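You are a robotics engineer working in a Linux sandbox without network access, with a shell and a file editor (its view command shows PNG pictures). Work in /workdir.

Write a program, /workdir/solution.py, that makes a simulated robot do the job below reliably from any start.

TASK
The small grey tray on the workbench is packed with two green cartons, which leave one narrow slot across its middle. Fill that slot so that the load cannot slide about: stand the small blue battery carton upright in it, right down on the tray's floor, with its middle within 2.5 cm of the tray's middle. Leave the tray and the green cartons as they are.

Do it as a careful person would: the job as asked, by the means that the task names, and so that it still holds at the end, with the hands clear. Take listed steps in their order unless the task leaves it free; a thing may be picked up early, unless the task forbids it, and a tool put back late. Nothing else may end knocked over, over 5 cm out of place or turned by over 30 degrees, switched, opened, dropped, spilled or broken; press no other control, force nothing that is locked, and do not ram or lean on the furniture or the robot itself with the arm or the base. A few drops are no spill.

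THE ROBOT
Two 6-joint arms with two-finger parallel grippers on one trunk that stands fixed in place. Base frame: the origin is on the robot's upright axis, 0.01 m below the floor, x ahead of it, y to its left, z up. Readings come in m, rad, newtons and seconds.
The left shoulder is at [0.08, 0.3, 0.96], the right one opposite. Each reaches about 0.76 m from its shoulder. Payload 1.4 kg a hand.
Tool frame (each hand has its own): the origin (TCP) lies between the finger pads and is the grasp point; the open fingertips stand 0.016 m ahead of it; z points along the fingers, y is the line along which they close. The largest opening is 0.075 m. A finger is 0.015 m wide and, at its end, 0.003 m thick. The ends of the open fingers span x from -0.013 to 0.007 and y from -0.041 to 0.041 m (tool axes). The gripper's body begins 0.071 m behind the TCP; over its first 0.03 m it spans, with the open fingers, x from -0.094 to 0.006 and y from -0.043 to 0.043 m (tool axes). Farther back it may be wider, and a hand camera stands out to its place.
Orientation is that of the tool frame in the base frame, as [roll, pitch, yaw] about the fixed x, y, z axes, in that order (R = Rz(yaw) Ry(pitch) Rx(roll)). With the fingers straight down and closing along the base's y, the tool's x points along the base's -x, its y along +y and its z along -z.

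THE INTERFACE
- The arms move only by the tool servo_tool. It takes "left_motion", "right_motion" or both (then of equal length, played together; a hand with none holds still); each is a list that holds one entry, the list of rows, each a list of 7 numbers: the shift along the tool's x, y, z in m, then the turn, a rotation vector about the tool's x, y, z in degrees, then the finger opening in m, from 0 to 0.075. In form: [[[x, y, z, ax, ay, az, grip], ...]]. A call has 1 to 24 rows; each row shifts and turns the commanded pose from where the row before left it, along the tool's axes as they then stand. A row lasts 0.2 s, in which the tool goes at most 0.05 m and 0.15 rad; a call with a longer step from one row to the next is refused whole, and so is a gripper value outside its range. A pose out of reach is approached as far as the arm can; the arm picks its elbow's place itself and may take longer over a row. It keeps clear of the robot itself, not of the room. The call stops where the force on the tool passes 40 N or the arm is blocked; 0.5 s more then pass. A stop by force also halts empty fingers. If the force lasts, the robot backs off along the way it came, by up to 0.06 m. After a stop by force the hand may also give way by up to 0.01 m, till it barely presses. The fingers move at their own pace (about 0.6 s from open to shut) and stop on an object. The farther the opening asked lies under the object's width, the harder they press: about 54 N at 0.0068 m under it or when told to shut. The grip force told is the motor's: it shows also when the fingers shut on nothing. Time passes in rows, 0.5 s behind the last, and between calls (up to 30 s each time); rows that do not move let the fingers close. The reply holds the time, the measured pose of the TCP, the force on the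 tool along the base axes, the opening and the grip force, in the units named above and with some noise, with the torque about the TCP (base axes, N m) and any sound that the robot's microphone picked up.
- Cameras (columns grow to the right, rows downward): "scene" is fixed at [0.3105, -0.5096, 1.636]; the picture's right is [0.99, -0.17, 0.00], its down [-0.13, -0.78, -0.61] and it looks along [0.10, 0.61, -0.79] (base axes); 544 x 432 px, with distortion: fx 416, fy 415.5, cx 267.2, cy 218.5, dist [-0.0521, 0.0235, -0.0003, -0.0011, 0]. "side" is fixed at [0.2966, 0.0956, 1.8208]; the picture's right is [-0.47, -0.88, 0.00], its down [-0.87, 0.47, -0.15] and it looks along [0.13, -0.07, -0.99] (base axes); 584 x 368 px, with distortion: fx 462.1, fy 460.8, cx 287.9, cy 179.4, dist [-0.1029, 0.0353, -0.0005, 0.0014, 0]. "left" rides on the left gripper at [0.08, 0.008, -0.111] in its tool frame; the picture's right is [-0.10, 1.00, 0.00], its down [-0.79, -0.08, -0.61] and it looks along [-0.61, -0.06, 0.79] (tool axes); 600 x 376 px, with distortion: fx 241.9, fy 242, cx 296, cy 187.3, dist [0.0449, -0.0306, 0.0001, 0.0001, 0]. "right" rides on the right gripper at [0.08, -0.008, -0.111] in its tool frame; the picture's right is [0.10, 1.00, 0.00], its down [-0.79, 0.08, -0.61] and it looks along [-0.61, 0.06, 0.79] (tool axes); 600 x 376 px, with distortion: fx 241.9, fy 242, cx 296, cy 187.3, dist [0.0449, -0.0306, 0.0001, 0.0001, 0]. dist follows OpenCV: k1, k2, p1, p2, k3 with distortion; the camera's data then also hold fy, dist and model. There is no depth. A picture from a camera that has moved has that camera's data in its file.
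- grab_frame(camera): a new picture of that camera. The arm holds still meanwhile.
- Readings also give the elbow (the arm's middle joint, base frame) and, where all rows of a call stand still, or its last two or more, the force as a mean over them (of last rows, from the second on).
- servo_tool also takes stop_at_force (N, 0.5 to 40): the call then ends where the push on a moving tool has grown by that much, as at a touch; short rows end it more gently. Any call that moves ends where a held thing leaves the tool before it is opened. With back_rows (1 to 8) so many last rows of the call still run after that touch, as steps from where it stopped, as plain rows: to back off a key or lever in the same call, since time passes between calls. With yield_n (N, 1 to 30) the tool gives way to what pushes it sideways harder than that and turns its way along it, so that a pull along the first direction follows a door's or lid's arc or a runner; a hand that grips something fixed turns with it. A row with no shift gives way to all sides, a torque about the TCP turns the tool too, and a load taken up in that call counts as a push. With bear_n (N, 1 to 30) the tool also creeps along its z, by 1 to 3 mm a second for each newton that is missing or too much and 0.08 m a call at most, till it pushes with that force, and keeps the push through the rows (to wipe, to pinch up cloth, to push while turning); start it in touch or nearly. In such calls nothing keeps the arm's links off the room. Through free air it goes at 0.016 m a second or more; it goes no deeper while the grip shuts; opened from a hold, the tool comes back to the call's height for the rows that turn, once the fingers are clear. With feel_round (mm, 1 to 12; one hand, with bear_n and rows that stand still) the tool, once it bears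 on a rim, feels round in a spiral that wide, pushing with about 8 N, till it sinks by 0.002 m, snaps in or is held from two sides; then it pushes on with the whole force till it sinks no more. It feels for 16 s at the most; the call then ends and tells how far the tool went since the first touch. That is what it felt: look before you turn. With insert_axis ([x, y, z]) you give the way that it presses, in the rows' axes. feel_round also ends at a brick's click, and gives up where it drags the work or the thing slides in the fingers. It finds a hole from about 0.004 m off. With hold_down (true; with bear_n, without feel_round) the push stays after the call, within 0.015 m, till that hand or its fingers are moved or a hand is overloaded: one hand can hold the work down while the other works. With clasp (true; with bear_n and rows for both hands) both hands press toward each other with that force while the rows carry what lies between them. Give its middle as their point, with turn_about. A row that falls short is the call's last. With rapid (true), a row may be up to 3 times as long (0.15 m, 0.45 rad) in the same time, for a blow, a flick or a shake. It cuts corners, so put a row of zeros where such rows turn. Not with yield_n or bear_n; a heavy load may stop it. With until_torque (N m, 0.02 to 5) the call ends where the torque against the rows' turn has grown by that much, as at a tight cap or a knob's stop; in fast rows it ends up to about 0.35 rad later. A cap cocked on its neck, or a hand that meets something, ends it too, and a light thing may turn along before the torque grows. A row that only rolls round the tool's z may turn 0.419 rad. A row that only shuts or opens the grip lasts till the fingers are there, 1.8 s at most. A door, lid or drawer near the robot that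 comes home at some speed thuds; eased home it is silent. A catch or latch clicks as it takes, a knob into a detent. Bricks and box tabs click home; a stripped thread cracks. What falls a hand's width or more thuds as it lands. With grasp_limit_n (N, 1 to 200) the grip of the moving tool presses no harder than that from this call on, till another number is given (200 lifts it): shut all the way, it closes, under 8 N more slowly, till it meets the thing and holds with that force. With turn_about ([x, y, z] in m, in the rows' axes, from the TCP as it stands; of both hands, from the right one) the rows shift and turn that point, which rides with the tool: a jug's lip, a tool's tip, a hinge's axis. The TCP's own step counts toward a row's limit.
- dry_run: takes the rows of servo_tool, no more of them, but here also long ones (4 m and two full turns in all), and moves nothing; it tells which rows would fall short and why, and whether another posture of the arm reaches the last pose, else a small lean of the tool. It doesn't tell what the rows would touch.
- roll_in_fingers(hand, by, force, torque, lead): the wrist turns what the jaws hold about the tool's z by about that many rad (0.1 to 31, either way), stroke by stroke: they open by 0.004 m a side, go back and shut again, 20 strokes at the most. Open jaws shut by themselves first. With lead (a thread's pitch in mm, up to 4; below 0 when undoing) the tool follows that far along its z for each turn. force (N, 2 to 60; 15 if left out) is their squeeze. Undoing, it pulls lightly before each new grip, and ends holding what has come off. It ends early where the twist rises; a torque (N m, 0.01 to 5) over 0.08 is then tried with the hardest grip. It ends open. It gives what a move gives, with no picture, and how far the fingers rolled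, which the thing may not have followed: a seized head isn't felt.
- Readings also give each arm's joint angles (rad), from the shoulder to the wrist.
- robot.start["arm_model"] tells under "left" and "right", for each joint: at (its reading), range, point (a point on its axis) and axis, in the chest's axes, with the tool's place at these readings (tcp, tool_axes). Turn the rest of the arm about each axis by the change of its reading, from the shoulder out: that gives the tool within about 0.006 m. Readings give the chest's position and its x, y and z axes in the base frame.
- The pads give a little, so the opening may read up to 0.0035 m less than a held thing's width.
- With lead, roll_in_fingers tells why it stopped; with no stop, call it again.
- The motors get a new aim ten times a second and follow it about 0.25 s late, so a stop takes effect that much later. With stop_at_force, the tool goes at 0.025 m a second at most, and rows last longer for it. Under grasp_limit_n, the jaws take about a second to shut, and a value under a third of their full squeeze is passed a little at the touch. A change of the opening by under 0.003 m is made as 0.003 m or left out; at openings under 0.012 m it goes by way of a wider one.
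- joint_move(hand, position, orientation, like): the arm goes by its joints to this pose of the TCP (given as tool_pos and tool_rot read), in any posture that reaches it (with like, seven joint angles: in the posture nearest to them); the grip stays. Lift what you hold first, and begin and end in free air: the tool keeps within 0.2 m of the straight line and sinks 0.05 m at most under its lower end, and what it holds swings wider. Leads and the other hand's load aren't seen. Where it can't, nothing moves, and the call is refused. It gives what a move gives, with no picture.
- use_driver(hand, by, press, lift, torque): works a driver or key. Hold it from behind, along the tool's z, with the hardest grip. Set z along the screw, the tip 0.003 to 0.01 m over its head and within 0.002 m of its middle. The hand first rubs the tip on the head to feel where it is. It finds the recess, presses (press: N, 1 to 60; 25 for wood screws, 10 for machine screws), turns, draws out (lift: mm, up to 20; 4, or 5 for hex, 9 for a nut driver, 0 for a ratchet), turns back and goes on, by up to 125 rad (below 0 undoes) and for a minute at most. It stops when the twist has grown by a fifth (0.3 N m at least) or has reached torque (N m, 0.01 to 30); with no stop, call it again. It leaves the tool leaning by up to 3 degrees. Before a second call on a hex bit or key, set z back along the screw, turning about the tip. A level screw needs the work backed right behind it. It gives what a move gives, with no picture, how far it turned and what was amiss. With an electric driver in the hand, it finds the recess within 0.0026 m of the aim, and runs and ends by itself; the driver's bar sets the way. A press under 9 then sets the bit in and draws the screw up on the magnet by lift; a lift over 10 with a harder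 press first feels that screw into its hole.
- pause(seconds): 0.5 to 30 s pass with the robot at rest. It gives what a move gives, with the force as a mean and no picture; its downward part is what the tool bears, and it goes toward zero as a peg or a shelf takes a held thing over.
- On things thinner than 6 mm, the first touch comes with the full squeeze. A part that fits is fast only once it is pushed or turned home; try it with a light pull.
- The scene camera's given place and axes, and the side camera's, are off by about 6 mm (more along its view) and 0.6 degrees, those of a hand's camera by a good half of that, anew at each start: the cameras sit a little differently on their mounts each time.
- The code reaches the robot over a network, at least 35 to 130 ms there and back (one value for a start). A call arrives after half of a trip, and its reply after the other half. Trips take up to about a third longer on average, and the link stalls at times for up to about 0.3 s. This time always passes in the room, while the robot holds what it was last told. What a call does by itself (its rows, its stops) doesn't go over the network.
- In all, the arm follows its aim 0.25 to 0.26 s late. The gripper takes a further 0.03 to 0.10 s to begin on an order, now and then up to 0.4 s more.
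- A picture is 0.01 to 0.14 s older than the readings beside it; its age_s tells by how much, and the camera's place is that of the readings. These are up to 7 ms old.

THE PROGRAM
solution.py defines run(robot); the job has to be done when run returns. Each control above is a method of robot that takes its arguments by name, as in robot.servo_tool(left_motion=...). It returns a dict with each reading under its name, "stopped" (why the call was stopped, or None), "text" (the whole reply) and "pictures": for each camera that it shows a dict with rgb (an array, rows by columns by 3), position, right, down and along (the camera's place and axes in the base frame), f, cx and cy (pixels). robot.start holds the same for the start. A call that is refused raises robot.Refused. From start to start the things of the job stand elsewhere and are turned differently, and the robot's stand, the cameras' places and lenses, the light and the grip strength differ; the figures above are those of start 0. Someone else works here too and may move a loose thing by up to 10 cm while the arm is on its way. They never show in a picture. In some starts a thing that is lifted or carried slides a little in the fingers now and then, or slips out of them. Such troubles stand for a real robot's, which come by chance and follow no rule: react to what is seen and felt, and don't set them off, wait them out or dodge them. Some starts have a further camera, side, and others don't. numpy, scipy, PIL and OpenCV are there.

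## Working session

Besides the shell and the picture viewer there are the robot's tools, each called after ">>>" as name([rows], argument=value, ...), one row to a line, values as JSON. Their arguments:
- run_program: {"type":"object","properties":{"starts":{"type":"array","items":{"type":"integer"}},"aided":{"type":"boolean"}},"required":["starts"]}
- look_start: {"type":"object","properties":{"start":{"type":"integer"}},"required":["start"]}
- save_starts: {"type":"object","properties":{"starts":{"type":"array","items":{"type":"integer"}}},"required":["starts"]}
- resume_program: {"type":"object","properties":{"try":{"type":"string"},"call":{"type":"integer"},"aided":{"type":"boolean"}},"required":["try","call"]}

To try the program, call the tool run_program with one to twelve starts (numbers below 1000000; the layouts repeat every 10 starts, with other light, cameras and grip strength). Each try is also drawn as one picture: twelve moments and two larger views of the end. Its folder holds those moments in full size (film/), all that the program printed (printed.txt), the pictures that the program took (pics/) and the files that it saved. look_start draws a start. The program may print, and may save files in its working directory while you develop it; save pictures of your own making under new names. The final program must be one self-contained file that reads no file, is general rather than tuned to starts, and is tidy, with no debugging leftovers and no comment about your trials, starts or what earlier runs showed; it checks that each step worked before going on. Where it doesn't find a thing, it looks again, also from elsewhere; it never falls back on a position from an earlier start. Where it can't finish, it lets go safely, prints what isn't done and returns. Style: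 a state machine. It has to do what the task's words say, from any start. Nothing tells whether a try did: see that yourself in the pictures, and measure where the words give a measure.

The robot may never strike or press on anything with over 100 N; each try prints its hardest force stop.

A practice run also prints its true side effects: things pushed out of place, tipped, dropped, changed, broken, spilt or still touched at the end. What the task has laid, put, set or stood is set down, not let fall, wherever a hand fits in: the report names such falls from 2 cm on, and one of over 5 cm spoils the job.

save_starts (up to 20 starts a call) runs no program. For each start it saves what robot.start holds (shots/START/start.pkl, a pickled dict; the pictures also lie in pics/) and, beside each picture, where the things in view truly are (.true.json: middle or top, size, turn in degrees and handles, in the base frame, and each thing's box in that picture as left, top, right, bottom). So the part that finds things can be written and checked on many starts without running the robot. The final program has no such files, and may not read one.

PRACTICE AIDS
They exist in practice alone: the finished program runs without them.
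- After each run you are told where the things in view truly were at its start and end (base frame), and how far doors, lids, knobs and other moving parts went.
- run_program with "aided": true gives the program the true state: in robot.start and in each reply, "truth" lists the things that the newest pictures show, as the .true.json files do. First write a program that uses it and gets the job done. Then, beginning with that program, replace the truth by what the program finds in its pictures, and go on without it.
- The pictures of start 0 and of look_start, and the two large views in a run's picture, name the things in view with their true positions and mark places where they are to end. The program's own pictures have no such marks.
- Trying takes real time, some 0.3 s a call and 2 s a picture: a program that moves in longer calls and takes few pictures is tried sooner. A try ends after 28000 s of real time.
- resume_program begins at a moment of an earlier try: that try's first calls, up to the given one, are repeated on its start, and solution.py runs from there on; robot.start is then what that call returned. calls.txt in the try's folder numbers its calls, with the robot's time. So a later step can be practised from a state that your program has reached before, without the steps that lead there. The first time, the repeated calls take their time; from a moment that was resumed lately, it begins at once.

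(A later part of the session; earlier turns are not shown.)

View /tmp/m_scene0.png

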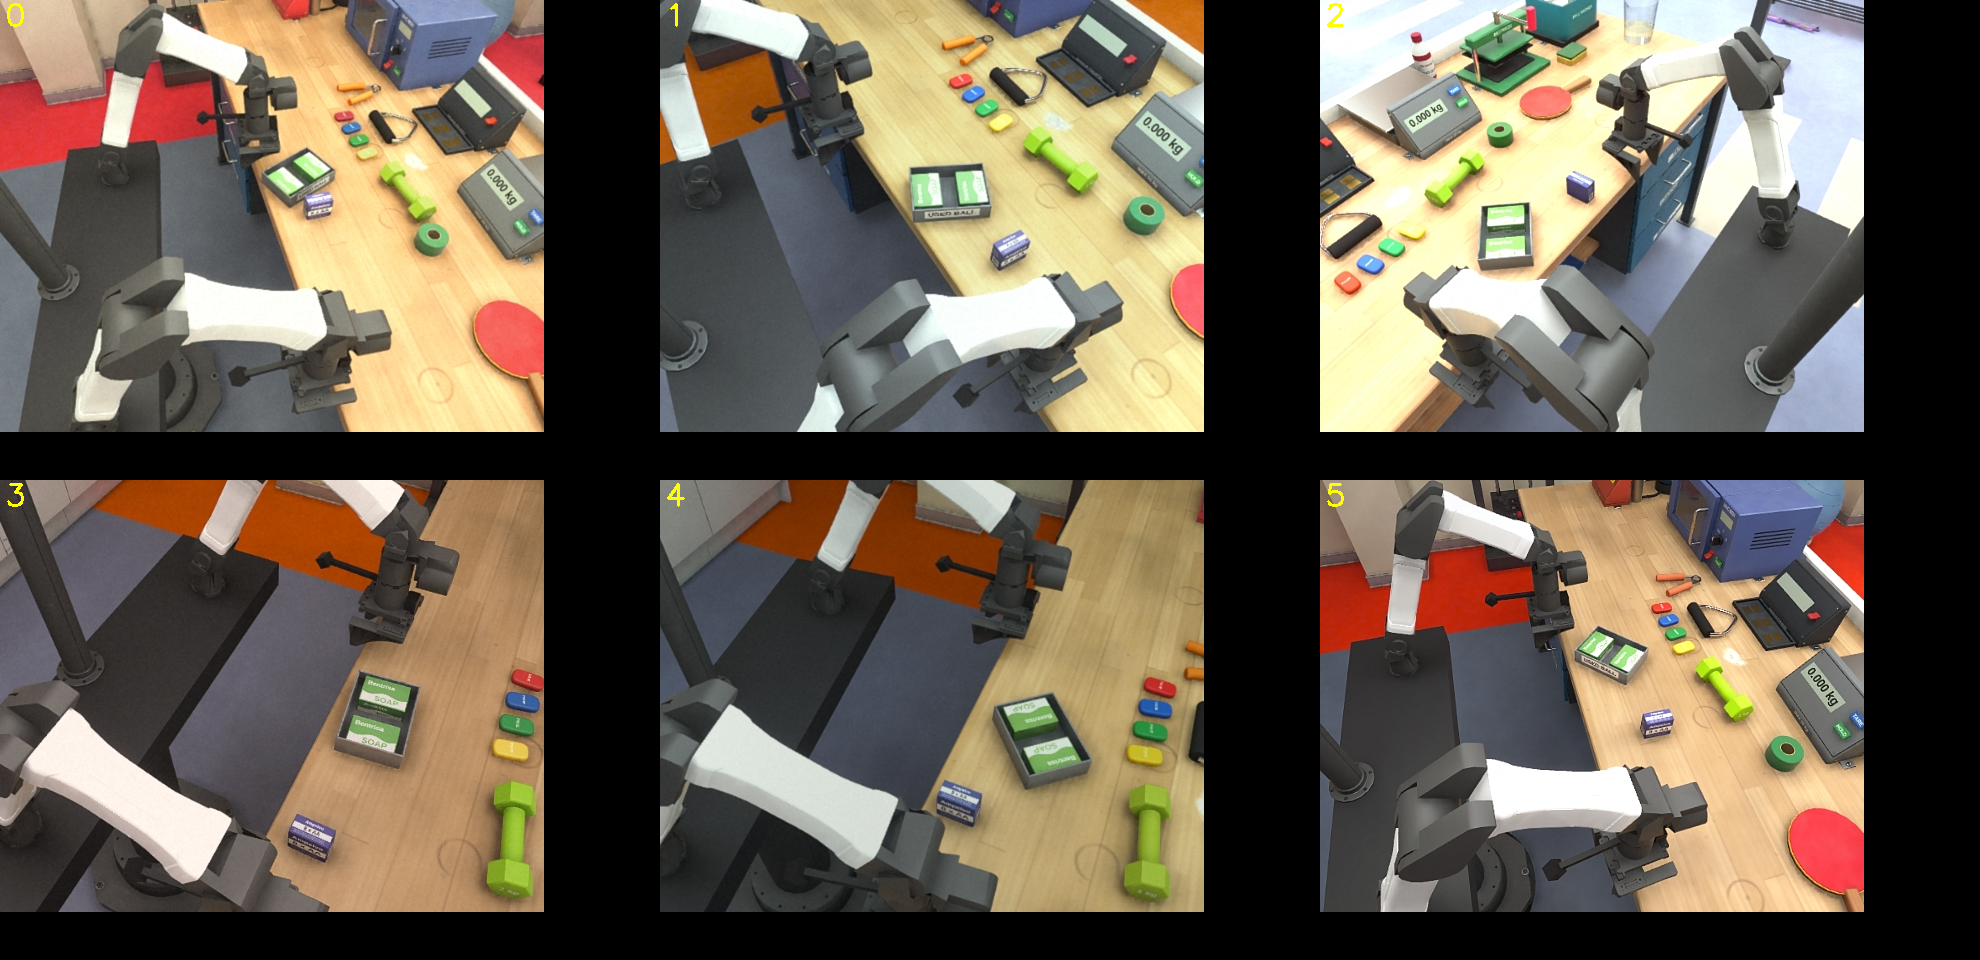

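View /tmp/m_scene1.png

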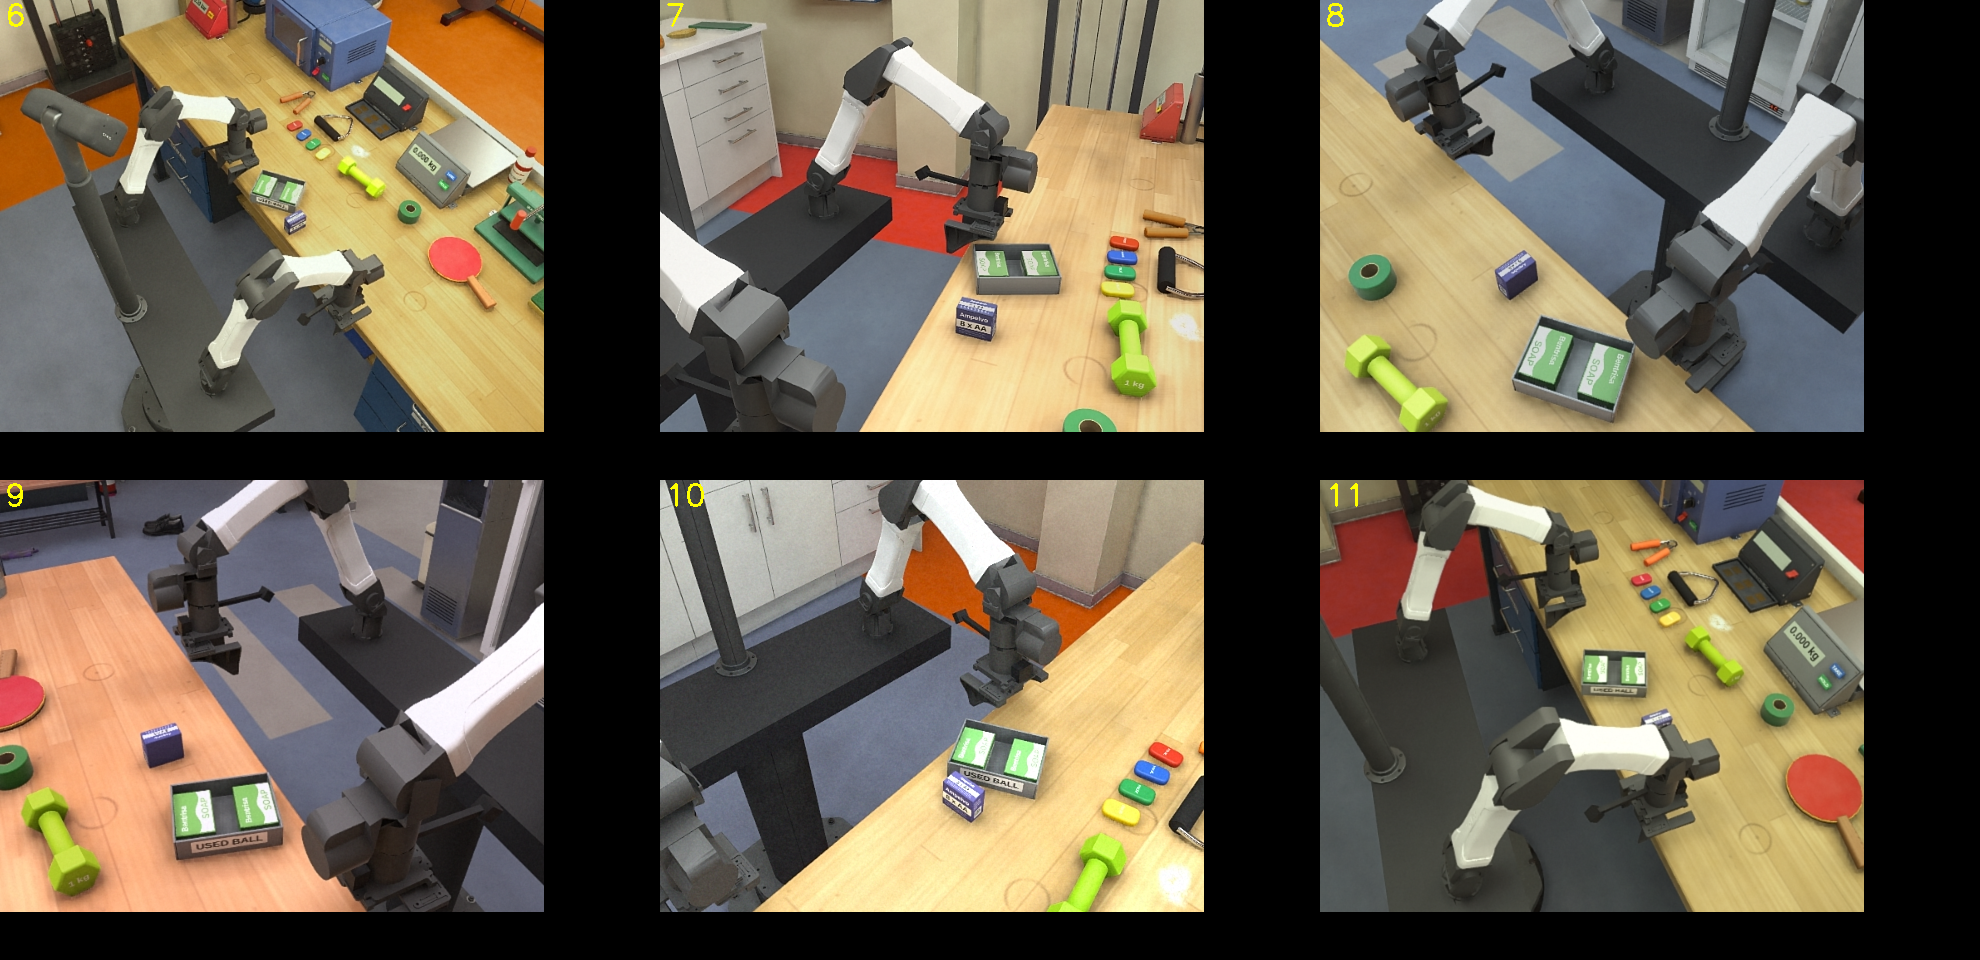

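View /tmp/m_scene2.png

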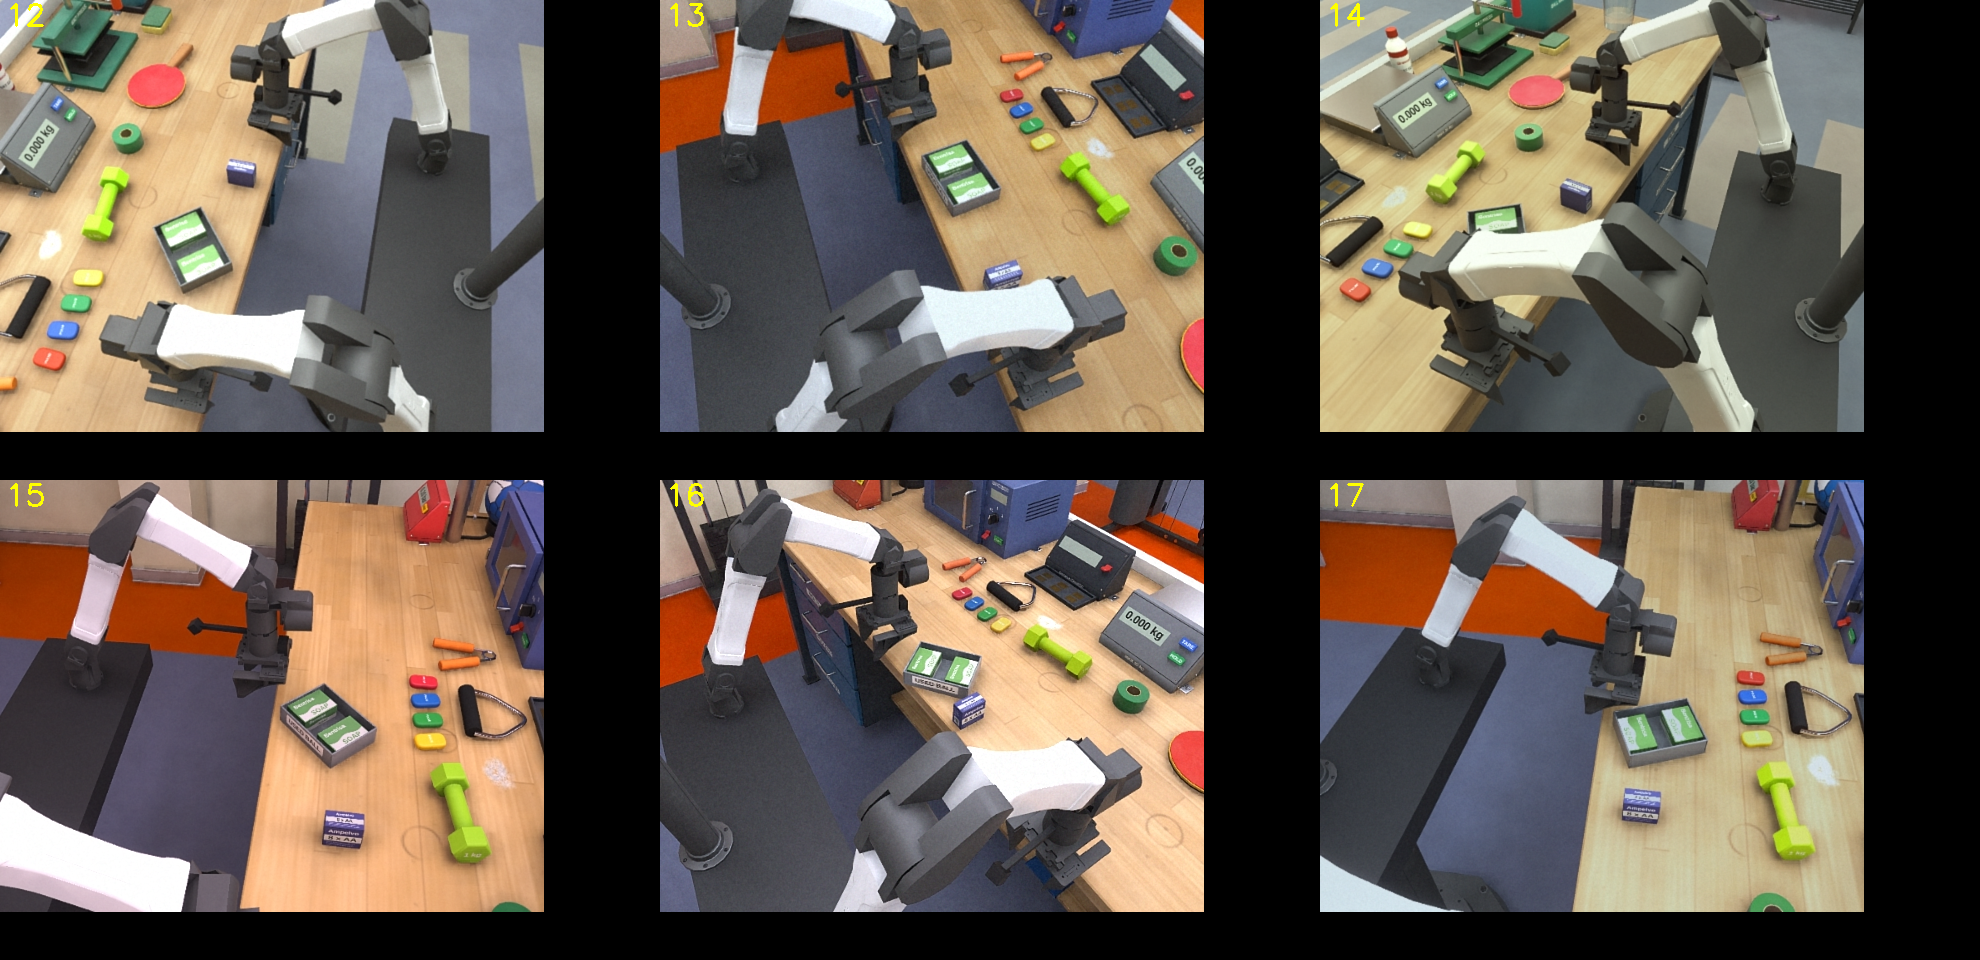

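```bash
cd /workdir; cat > mont2.py <<'E'
import pickle,numpy as np,cv2,json
ims=[]
for s in range(12):
    d=pickle.load(open(f'shots/{s}/start.pkl','rb'))
    c=d['pictures']['side']['rgb'][:,:,::-1].copy()
    cv2.putText(c,str(s),(5,25),0,1,(0,255,255),2); ims.append(c)
cv2.imwrite('/tmp/side.png',np.vstack([np.hstack(ims[i:i+3]) for i in range(0,12,3)]))
E
python3 mont2.py
```

```text
(no output)
```

View /tmp/side.png

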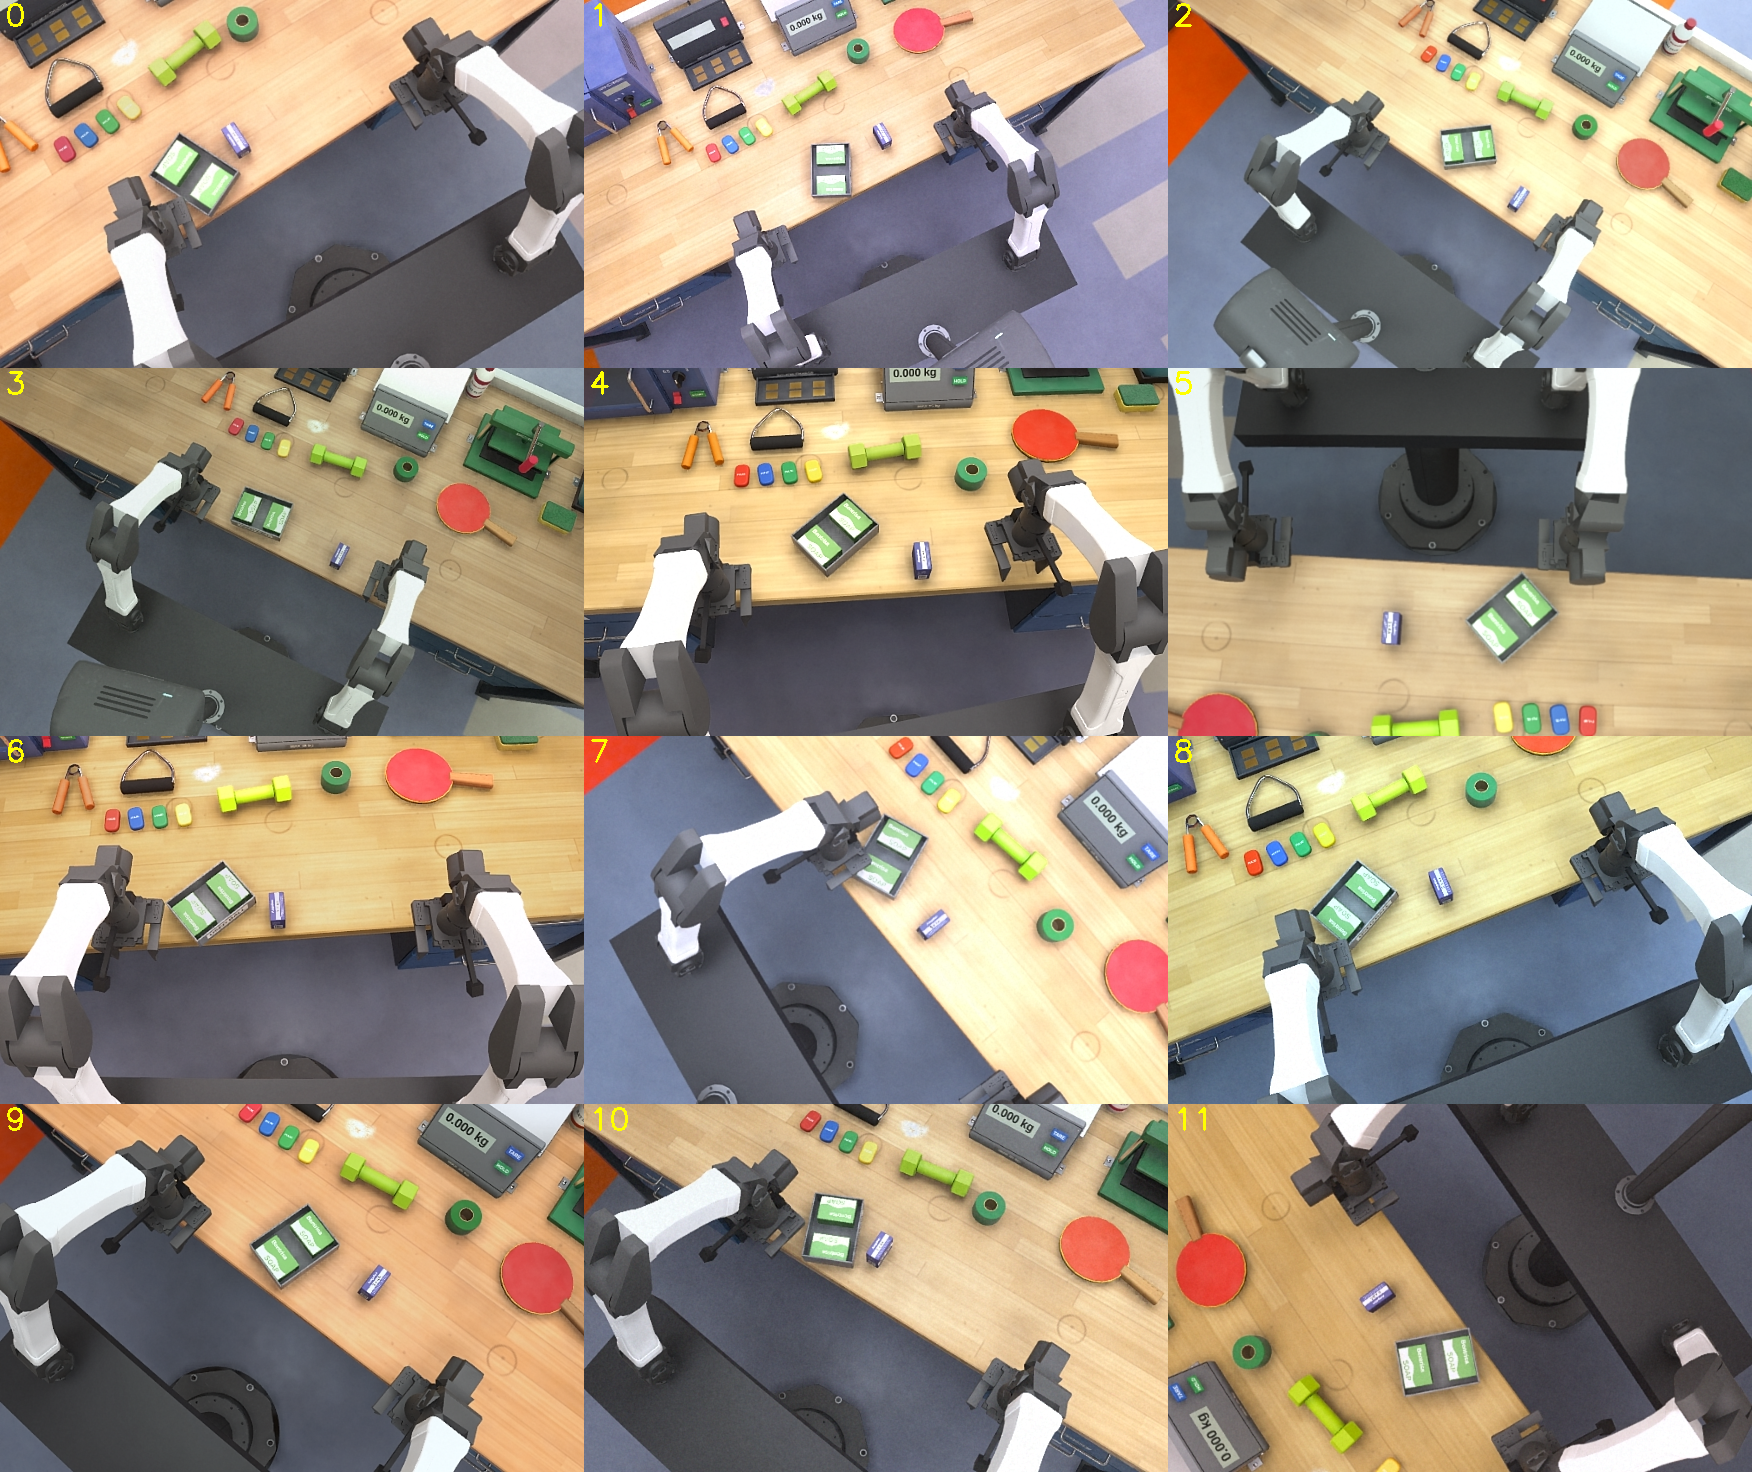

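```bash
cd /workdir; mkdir -p dev; cat > dev/kin.py <<'E'
import numpy as np, pickle, json, glob
from scipy.spatial.transform import Rotation as Rot
def rodr(v):
    import cv2
    return cv2.Rodrigues(np.asarray(v,float))[0]
def Rz(a): return rodr([0,0,a])
def Ry(a): return rodr([0,a,0])
DOWN=np.diag([-1.,1,-1])
class Arm:
    def __init__(s,start,hand):
        m=start['arm_model'][hand]
        s.idx=[i for i,a in enumerate(m['axis']) if np.linalg.norm(a)>.5]
        c=np.array(start['chest position'])
        s.q0=np.array(m['at'])[s.idx]; s.lim=np.array(m['range'])[s.idx]
        s.pt=np.array(m['point'])[s.idx]+c; s.ax=np.array(m['axis'])[s.idx]; s.ax/=np.linalg.norm(s.ax,axis=1)[:,None]
        s.tcp=np.array(m['tcp'])+c; s.R0=np.array(m['tool_axes']).T
        s.R0=Rot.from_matrix(s.R0).as_matrix()
    def fk(s,q):
        R=np.eye(3);t=np.zeros(3);P=[];A=[]
        for p,a,d in zip(s.pt,s.ax,q-s.q0):
            P.append(R@p+t);A.append(R@a)
            r=rodr(a*d); t=t+R@(p-r@p); R=R@r
        return R@s.tcp+t,R@s.R0,np.array(P),np.array(A)
    def ik(s,p,R,q=None):
        import cv2
        q=(s.q0 if q is None else q).copy()
        for i in range(60):
            pp,RR,P,A=s.fk(q)
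            e=np.r_[p-pp,.2*cv2.Rodrigues(R@RR.T)[0].ravel()]
            if np.linalg.norm(e)<2e-4: return q
            J=np.vstack([np.cross(A,pp-P).T,.2*A.T])
            dq=np.linalg.solve(J.T@J+1e-4*np.eye(6),J.T@e)
            dq*=min(1,.4/np.abs(dq).max())
            q=np.clip(q+dq,s.lim[:,0],s.lim[:,1])
        return None
def truth(s):
    T={}
    for f in glob.glob(f'/workdir/shots/{s}/pics/*.true.json'):
        for t in json.load(open(f))['things']:
            if 'centre' in t: T[t['name']]=t
    return T
if __name__=='__main__':
    for s in range(10):
        d=pickle.load(open(f'/workdir/shots/{s}/start.pkl','rb'));T=truth(s)
        b=T['battery carton'];t=T['used ball tray']
        print('==',s)
        for h in('left','right'):
            a=Arm(d,h)
            if s==0: print(a.R0, Rot.from_euler('xyz',d[h+'_tool_rot']).as_matrix())
            def line(c,yaw,zs):
                o=''
                for tilt in range(-40,55,5):
                    R=Rz(np.radians(yaw))@Ry(-np.radians(tilt))@DOWN
                    m=9
                    for z in zs:
                        q=a.ik(np.array([c[0],c[1],b['foot_top_z'][0]+z]),R)
                        if q is None: m=-1;break
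                        P=a.fk(q)[2]
                        m=min(m,np.minimum(q-a.lim[:,0],a.lim[:,1]-q).min()*10,(0.5163-np.linalg.norm(P[3]-P[1]))*200)
                    o+=' .' if m<0 else ' %d'%m
                    if tilt in(-5,0): o+='|'
                return o
            print(h[0],'pick ',line(b['centre'],b['yaw'],[.05,.11]))
            for k in(90,-90): print(h[0],'place',line(t['centre'],t['yaw']+k,[.05,.11]),(t['yaw']+k+180)%360-180)
E
python3 dev/kin.py
```

```text
== 0
[[-0.99983594  0.00807535 -0.01621354]
 [ 0.00792501  0.99992521  0.0093155 ]
 [ 0.01628756  0.00918548 -0.99982516]] [[-0.99983509  0.0087297  -0.0159243 ]
 [ 0.00859145  0.99992499  0.0087297 ]
 [ 0.01599932  0.00859145 -0.99983509]]
l pick   . . . . . . . .| .| . . . . . 2 5 7 9 9
l place  . . . . . . . .| .| . . . . . . . . . . 119.0
l place  . . . . . . . .| .| . . . 1 2 3 5 6 7 8 -61.0
[[-0.99999827  0.00109495  0.00150365]
 [ 0.001105    0.99997695  0.00669901]
 [-0.00149628  0.00670066 -0.99997643]] [[-0.99999673  0.00157943  0.00201045]
 [ 0.00159265  0.99997702  0.00658941]
 [-0.002       0.00659259 -0.99997627]]
r pick   . . . . . . . .| .| . . . . . . . . . 0
r place  . . . . . . . .| .| . . . . . . . . . . 119.0
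r place  . . . . . . . .| .| . . . . . . . . . . -61.0
== 1
l pick   . . . . . . . .| .| . . . . . . . . . .
l place  . . . . . . . .| .| . . . . . . . . . . 68.0
l place  . . . . . . . .| .| . . . . . . . . . . -112.0
r pick   . . . . . . . .| .| . . . . 3 5 7 8 9 9
r place  . . . . . . . .| .| . . . . . . . 2 6 9 68.0
r place  . . . . . . . .| .| . . . . . . . . . . -112.0
== 2
l pick   . . . . . . . .| .| . . . . . . . . . .
l place  0 0 . . . . . .| .| . . . . . . . . . . -137.0
l place  . . . . . . . .| .| . . . . . . . . . . 43.0
r pick   . . . . . . . .| .| . 0 2 3 5 6 8 9 9 9
r place  . . . . . . . .| .| . . . . . . . . . . -137.0
r place  . . . . . . . .| .| . . . . . . . 2 6 9 43.0
== 3
l pick   . . . . . . . .| .| . . . . . . . . . .
l place  . . . . . . . .| .| . . 1 3 4 6 7 8 9 9 5.0
l place  . . . . . . . .| .| . . . . . . . . . . -175.0
r pick   . . . . . . . .| .| . 1 2 4 5 7 8 9 9 9
r place  . . . . . . . .| .| . . . . . . . . 0 3 5.0
r place  . . . . . . . .| .| . . . . . . . . . . -175.0
== 4
l pick   . . . . . . . .| .| . . . . . . . 1 4 8
l place  1 1 1 . . . . .| .| . . . . . . . . . . -146.0
l place  . . . . . . . .| .| . . . . . . . . . 1 34.0
r pick   . . . . . . . .| .| . 0 2 3 4 6 7 8 9 9
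r place  . . . . . . . .| .| . . . . . . . . . . -146.0
r place  . . . . . . . .| .| . . . . . . . . 2 7 34.0
== 5
l pick   . . . . . . . .| .| . . . . . . . . . .
l place  . . . . . . . .| .| . . . . . 1 3 4 6 7 41.0
l place  . 0 0 . . . . .| .| . . . . . . . . . . -139.0
r pick   . . . . . . . .| .| . . . . . . . 0 4 8
r place  . . . . . . . .| .| . . . . . . . . . . 41.0
r place  . . . . . . . .| .| . . . . . . . . . . -139.0
== 6
l pick   . . . . . . . .| .| . . . . 1 4 5 7 8 9
l place  . . . . . . . .| .| . . . 1 2 3 4 4 5 6 40.0
l place  1 1 1 1 0 0 0 0| .| . . . . . . . . . . -140.0
r pick   . . . . . . . .| .| . . . . . 1 5 7 8 9
r place  . . . . . . . .| .| . . . . . . . . . 2 40.0
r place  . . . . . . . .| .| . . . . . . . . . . -140.0
== 7
l pick   . . . . . . . .| .| . . . . . 2 5 7 8 9
l place  . . . . . . . .| .| . . . . 1 2 3 4 5 6 -62.0
l place  0 0 0 0 0 0 0 .| .| . . . . . . . . . . 118.0
r pick   . . . . . . . .| .| . . . . . . . . . 2
r place  . . . . . . . .| .| . . . . . . . . . . -62.0
r place  . . . . . . . .| .| . . . . . . . . . . 118.0
== 8
l pick   . . . . . . . .| .| . . . . . . 2 5 8 9
l place  . . . . . . . .| .| . . . . . 2 4 6 7 9 30.0
l place  . . . . . . . .| .| . . . . . . . . . . -150.0
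r pick   . . . . . . . .| .| . . . . . . . 0 4 7
r place  . . . . . . . .| .| . . . . . . . . . . 30.0
r place  . . . . . . . .| .| . . . . . . . . . . -150.0
== 9
l pick   . . . . . . . .| .| . . . . . . . . . .
l place  . . . . . . . .| .| . . . . . . . . . . -105.0
l place  . . . . . . . .| .| . . . . . . . . . . 75.0
r pick   . . . . . . . .| .| . . . . . . 1 5 9 9
r place  . . . . . . . .| .| . . . . . . . . . . -105.0
r place  . . . . . . . .| .| . . . . . . . . . . 75.0
```

```bash
cd /workdir; cat > dev/reach2.py <<'E'
from kin import *
for s in range(10):
    d=pickle.load(open(f'/workdir/shots/{s}/start.pkl','rb'));T=truth(s)
    b=T['battery carton'];t=T['used ball tray']
    print('==',s,'    ',' '.join('%2d'%t for t in range(20,80,5)))
    for h in('left','right'):
        a=Arm(d,h)
        def line(c,yaw,zs):
            o=''
            for tilt in range(20,80,5):
                R=Rz(np.radians(yaw))@Ry(-np.radians(tilt))@DOWN
                m=9
                for z in zs:
                    q=a.ik(np.array([c[0],c[1],b['foot_top_z'][0]+z]),R)
                    if q is None: m=-1;break
                    P=a.fk(q)[2]
                    m=min(m,np.minimum(q-a.lim[:,0],a.lim[:,1]-q).min()*10,(0.5163-np.linalg.norm(P[3]-P[1]))*200)
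                o+='  .' if m<0 else '  %d'%m
            return o
        for nm,o,ks in(('pickA ',b,(0,180)),('placeA',t,(90,-90)),('pickB ',b,(90,-90)),('placeB',t,(0,180))):
            for k in ks:
                y=(o['yaw']+k+180)%360-180
                if abs(y)>125: continue
                l=line(o['centre'],y,[.05,.11])
                if l.strip(' .'): print(h[0],nm,l,y)
E
cd dev; python3 reach2.py
```

```text
== 0      20 25 30 35 40 45 50 55 60 65 70 75
l pickA    .  .  2  5  7  9  9  9  9  9  9  8 5.0
l placeA   1  2  3  5  6  7  8  7  6  6  5  4 -61.0
l pickB    .  .  .  .  .  1  3  4  5  4  3  3 -85.0
l placeB   1  3  4  5  7  8  8  8  7  6  6  5 29.0
r pickA    .  .  .  .  .  .  0  3  7  8  8  8 5.0
r pickB    .  .  .  .  .  .  .  .  .  .  1  4 95.0
r placeB   .  .  .  .  .  .  .  .  0  4  7  9 29.0
== 1      20 25 30 35 40 45 50 55 60 65 70 75
l pickA    .  .  .  .  .  .  .  .  2  5  6  6 3.0
l pickB    .  .  .  .  .  .  .  .  1  4  6  5 -87.0
l placeB   1  4  6  7  9  9  9  9  9  8  8  7 -22.0
r pickA    .  3  5  7  8  9  9  9  9  9  9  8 3.0
r placeA   .  .  .  .  2  6  9  9  9  9  9  9 68.0
r pickB    .  .  .  .  .  0  0  1  2  2  3  2 93.0
r placeB   .  .  .  .  .  .  .  .  0  2  3  3 -22.0
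== 2      20 25 30 35 40 45 50 55 60 65 70 75
l pickA    .  .  .  .  .  .  .  .  2  6  6  5 1.0
l placeA   .  .  .  .  .  .  .  0  1  2  3  2 43.0
l pickB    .  .  .  .  .  .  .  2  5  7  6  6 -89.0
l placeB   .  0  4  6  8  9  9  9  9  9  9  8 -47.0
r pickA    3  5  6  8  9  9  9  9  8  7  6  6 1.0
r placeA   .  .  .  .  2  6  9  9  9  9  9  9 43.0
r pickB    0  1  1  2  2  2  3  3  3  3  3  2 91.0
== 3      20 25 30 35 40 45 50 55 60 65 70 75
l pickA    .  .  .  .  .  .  .  1  5  6  6  5 -1.0
l placeA   3  4  6  7  8  9  9  9  9  8  8  7 5.0
l pickB    .  .  .  .  .  .  .  2  6  7  6  6 -91.0
l placeB   0  1  2  3  4  4  5  6  5  4  3  2 -85.0
r pickA    4  5  7  8  9  9  9  8  7  7  6  5 -1.0
r placeA   .  .  .  .  .  0  3  6  8  7  7  7 5.0
r pickB    1  1  2  2  3  3  4  4  4  4  3  2 89.0
r placeB   .  .  .  .  .  .  .  0  3  5  5  4 95.0
== 4      20 25 30 35 40 45 50 55 60 65 70 75
l pickA    .  .  .  .  1  4  8  9  8  7  7  7 -7.0
l placeA   .  .  .  .  .  .  1  3  5  4  4  3 34.0
l pickB    .  .  .  .  .  .  2  5  6  5  5  4 -97.0
l placeB   .  .  .  2  6  8  9  9  9  9  8  8 -56.0
r pickA    3  4  6  7  8  9  9  9  8  8  7  6 -7.0
r placeA   .  .  .  .  .  2  7  9  9  9  9  9 34.0
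r pickB    2  3  3  4  5  6  7  6  5  4  4  3 83.0
== 5      20 25 30 35 40 45 50 55 60 65 70 75
l pickA    .  .  .  .  .  .  .  3  7  9  9  8 -2.0
l placeA   .  .  1  3  4  6  7  7  6  5  4  4 41.0
l pickB    .  .  .  .  .  .  .  .  .  .  .  0 -92.0
l placeB   .  1  4  6  7  8  9  9  8  7  7  7 -49.0
r pickA    .  .  .  .  0  4  8  9  9  9  9  9 -2.0
r placeA   .  .  .  .  .  .  .  .  .  1  5  7 41.0
r pickB    .  .  .  .  .  .  .  .  .  .  2  3 88.0
== 6      20 25 30 35 40 45 50 55 60 65 70 75
l pickA    .  1  4  5  7  8  9  9  8  7  7  7 4.0
l placeA   1  2  3  4  4  5  6  6  5  4  4  3 40.0
l pickB    .  .  1  3  4  5  7  7  6  5  4  4 -86.0
l placeB   3  4  6  7  8  9  9  9  9  8  8  7 -50.0
r pickA    .  .  1  5  7  8  9  9  9  8  8  8 4.0
r placeA   .  .  .  .  .  .  2  6  9  9  9  9 40.0
r pickB    .  .  .  .  0  3  5  6  5  5  4  3 94.0
== 7      20 25 30 35 40 45 50 55 60 65 70 75
l pickA    .  .  2  5  7  8  9  9  9  8  8  8 7.0
l placeA   .  1  2  3  4  5  6  6  5  5  4  3 -62.0
l pickB    .  .  .  .  1  3  4  6  5  5  4  3 -83.0
l placeB   1  3  5  6  7  9  9  9  8  8  7  7 28.0
r pickA    .  .  .  .  .  .  2  6  9  9  8  8 7.0
r pickB    .  .  .  .  .  .  .  .  .  .  1  3 97.0
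== 8      20 25 30 35 40 45 50 55 60 65 70 75
l pickA    .  .  .  2  5  8  9  9  9  9  8  8 1.0
l placeA   .  .  2  4  6  7  9  8  7  7  6  6 30.0
l pickB    .  .  .  .  .  .  1  3  5  4  4  3 -89.0
l placeB   .  .  1  3  4  6  7  7  6  6  5  4 -60.0
r pickA    .  .  .  .  0  4  7  9  9  8  8  8 1.0
r placeA   .  .  .  .  .  .  .  .  .  .  1  3 30.0
r pickB    .  .  .  .  .  .  .  0  2  5  4  3 91.0
== 9      20 25 30 35 40 45 50 55 60 65 70 75
l pickA    .  .  .  .  .  .  .  .  .  0  3  6 1.0
l placeB   .  .  2  6  8  9  9  9  9  9  9  7 -15.0
r pickA    .  .  .  1  5  9  9  9  9  9  9  8 1.0
r placeA   .  .  .  .  .  .  .  2  6  8  7  7 75.0
r placeB   .  .  .  .  .  .  .  .  .  1  4  4 -15.0
```

```bash
cd /workdir; cat > solution.py <<'E'
import numpy as np, cv2, pickle
from scipy.spatial.transform import Rotation as Rot
np.set_printoptions(precision=4,suppress=True,linewidth=200)
def rodr(v): return cv2.Rodrigues(np.asarray(v,float))[0]
def logr(R): return cv2.Rodrigues(R)[0].ravel()
DOWN=np.diag([-1.,1,-1])
def toolR(yaw,tilt): return rodr([0,0,np.radians(yaw)])@rodr([0,-np.radians(tilt),0])@DOWN
def run(robot):
    log=[]
    T={t['name']:t for t in robot.start['truth'] if 'centre' in t}
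    b=T['battery carton'];t=T['used ball tray']
    h,tilt=('left',38) if b['centre'][1]>0 else ('right',48 if b['centre'][0]<.59 else 58)
    last=[robot.start]
    def pose(): 
        r=last[0]; return np.array(r[h+'_tool_pos']),Rot.from_euler('xyz',r[h+'_tool_rot']).as_matrix()
    def call(tag,rows,**k):
        r=robot.servo_tool(**{h+'_motion':[rows]},**k); last[0]=r; log.append((tag,r))
        print(tag,'t',r['time'],r[h+'_tool_pos'],r[h+'_tool_rot'],'F',r[h+'_force'],'w',r[h+'_width'],r[h+'_grip_force'],r['stopped'],list(r['pictures']))
        return r
    def move(tag,p,R,g,step=.03,**k):
        p0,R0=pose(); w=logr(R0.T@R); d=p-p0
        n=int(max(1,np.ceil(np.linalg.norm(d)/step),np.ceil(np.linalg.norm(w)/.12)))
        rows=[[*map(float,(R0@rodr(w*i/n)).T@d/n),*map(float,np.degrees(w/n)),g] for i in range(n)]
        r=call(tag,rows,**k); p1,R1=pose()
        print('    err mm',(p1-p)*1e3,'deg',np.degrees(logr(R1@R.T)))
        return r
    def pic(tag,c):
        r=robot.grab_frame(camera=c); log.append((tag,r)); print('pic',tag,r['time'],r.get(h+'_tool_pos'))
        return r
    p,R=pose()
    r=move('up',p+[-.02,0,.12],R,.075); print(r['text'])
    for i in range(3): call('zero',[[0,0,0,0,0,0,.075]])
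    for i in range(5): call('y+1mm',[[0,.001,0,0,0,0,.075]])
    for i in range(5): call('y-1mm',[[0,-.001,0,0,0,0,.075]])
    z0=b['foot_top_z'][0]
    g=np.array([*b['centre'][:2],z0+.05]); R=toolR(b['yaw'],tilt)
    move('view',g-R[:,2]*.10+[0,0,.03],R,.075); print(pic('view',h)['text'])
    move('pre',g-R[:,2]*.05+[0,0,.02],R,.075); move('pre',g-R[:,2]*.05+[0,0,.02],R,.075); pic('pre',h)
    move('pre2',g+[0,0,.04],R,.075); pic('pre2',h);pic('pre2','scene');pic('pre2','side')
    yaw=(t['yaw']+90+90)%180-90
    s=np.array([*t['centre'][:2],z0+.053]); R2=toolR(yaw,tilt)
    move('tview',s-R2[:,2]*.08+[0,0,.06],R2,.075); pic('tview',h)
    move('tview2',s+[0,0,.05],R2,.075); pic('tview2',h);pic('tview2','scene');pic('tview2','side')
    move('pre2',g+[0,0,.05],R,.075)
    move('g',g,R,.075,step=.01); pic('g',h)
    r=call('close',[[0,0,0,0,0,0,0]]*3,grasp_limit_n=20); print(r['text']); pic('closed',h);pic('closed','scene')
    move('lift',g+[0,0,.06],R,0,step=.01); pic('lift',h)
    move('hover',s+[0,0,.06],R2,0,step=.02); move('hover',s+[0,0,.05],R2,0,step=.02); pic('hover',h);pic('hover','scene');pic('hover','side')
    move('lift',g+[0,0,.06],R,0,step=.02)
    move('down',g-[0,0,.005],R,0,step=.005,stop_at_force=8); pic('down',h)
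    call('open',[[0,0,0,0,0,0,.075]])
    move('lift',g+[0,0,.06],R,.075,step=.02)
    pickle.dump(log,open('log.pkl','wb'))
E
```

```text
(no output)
```

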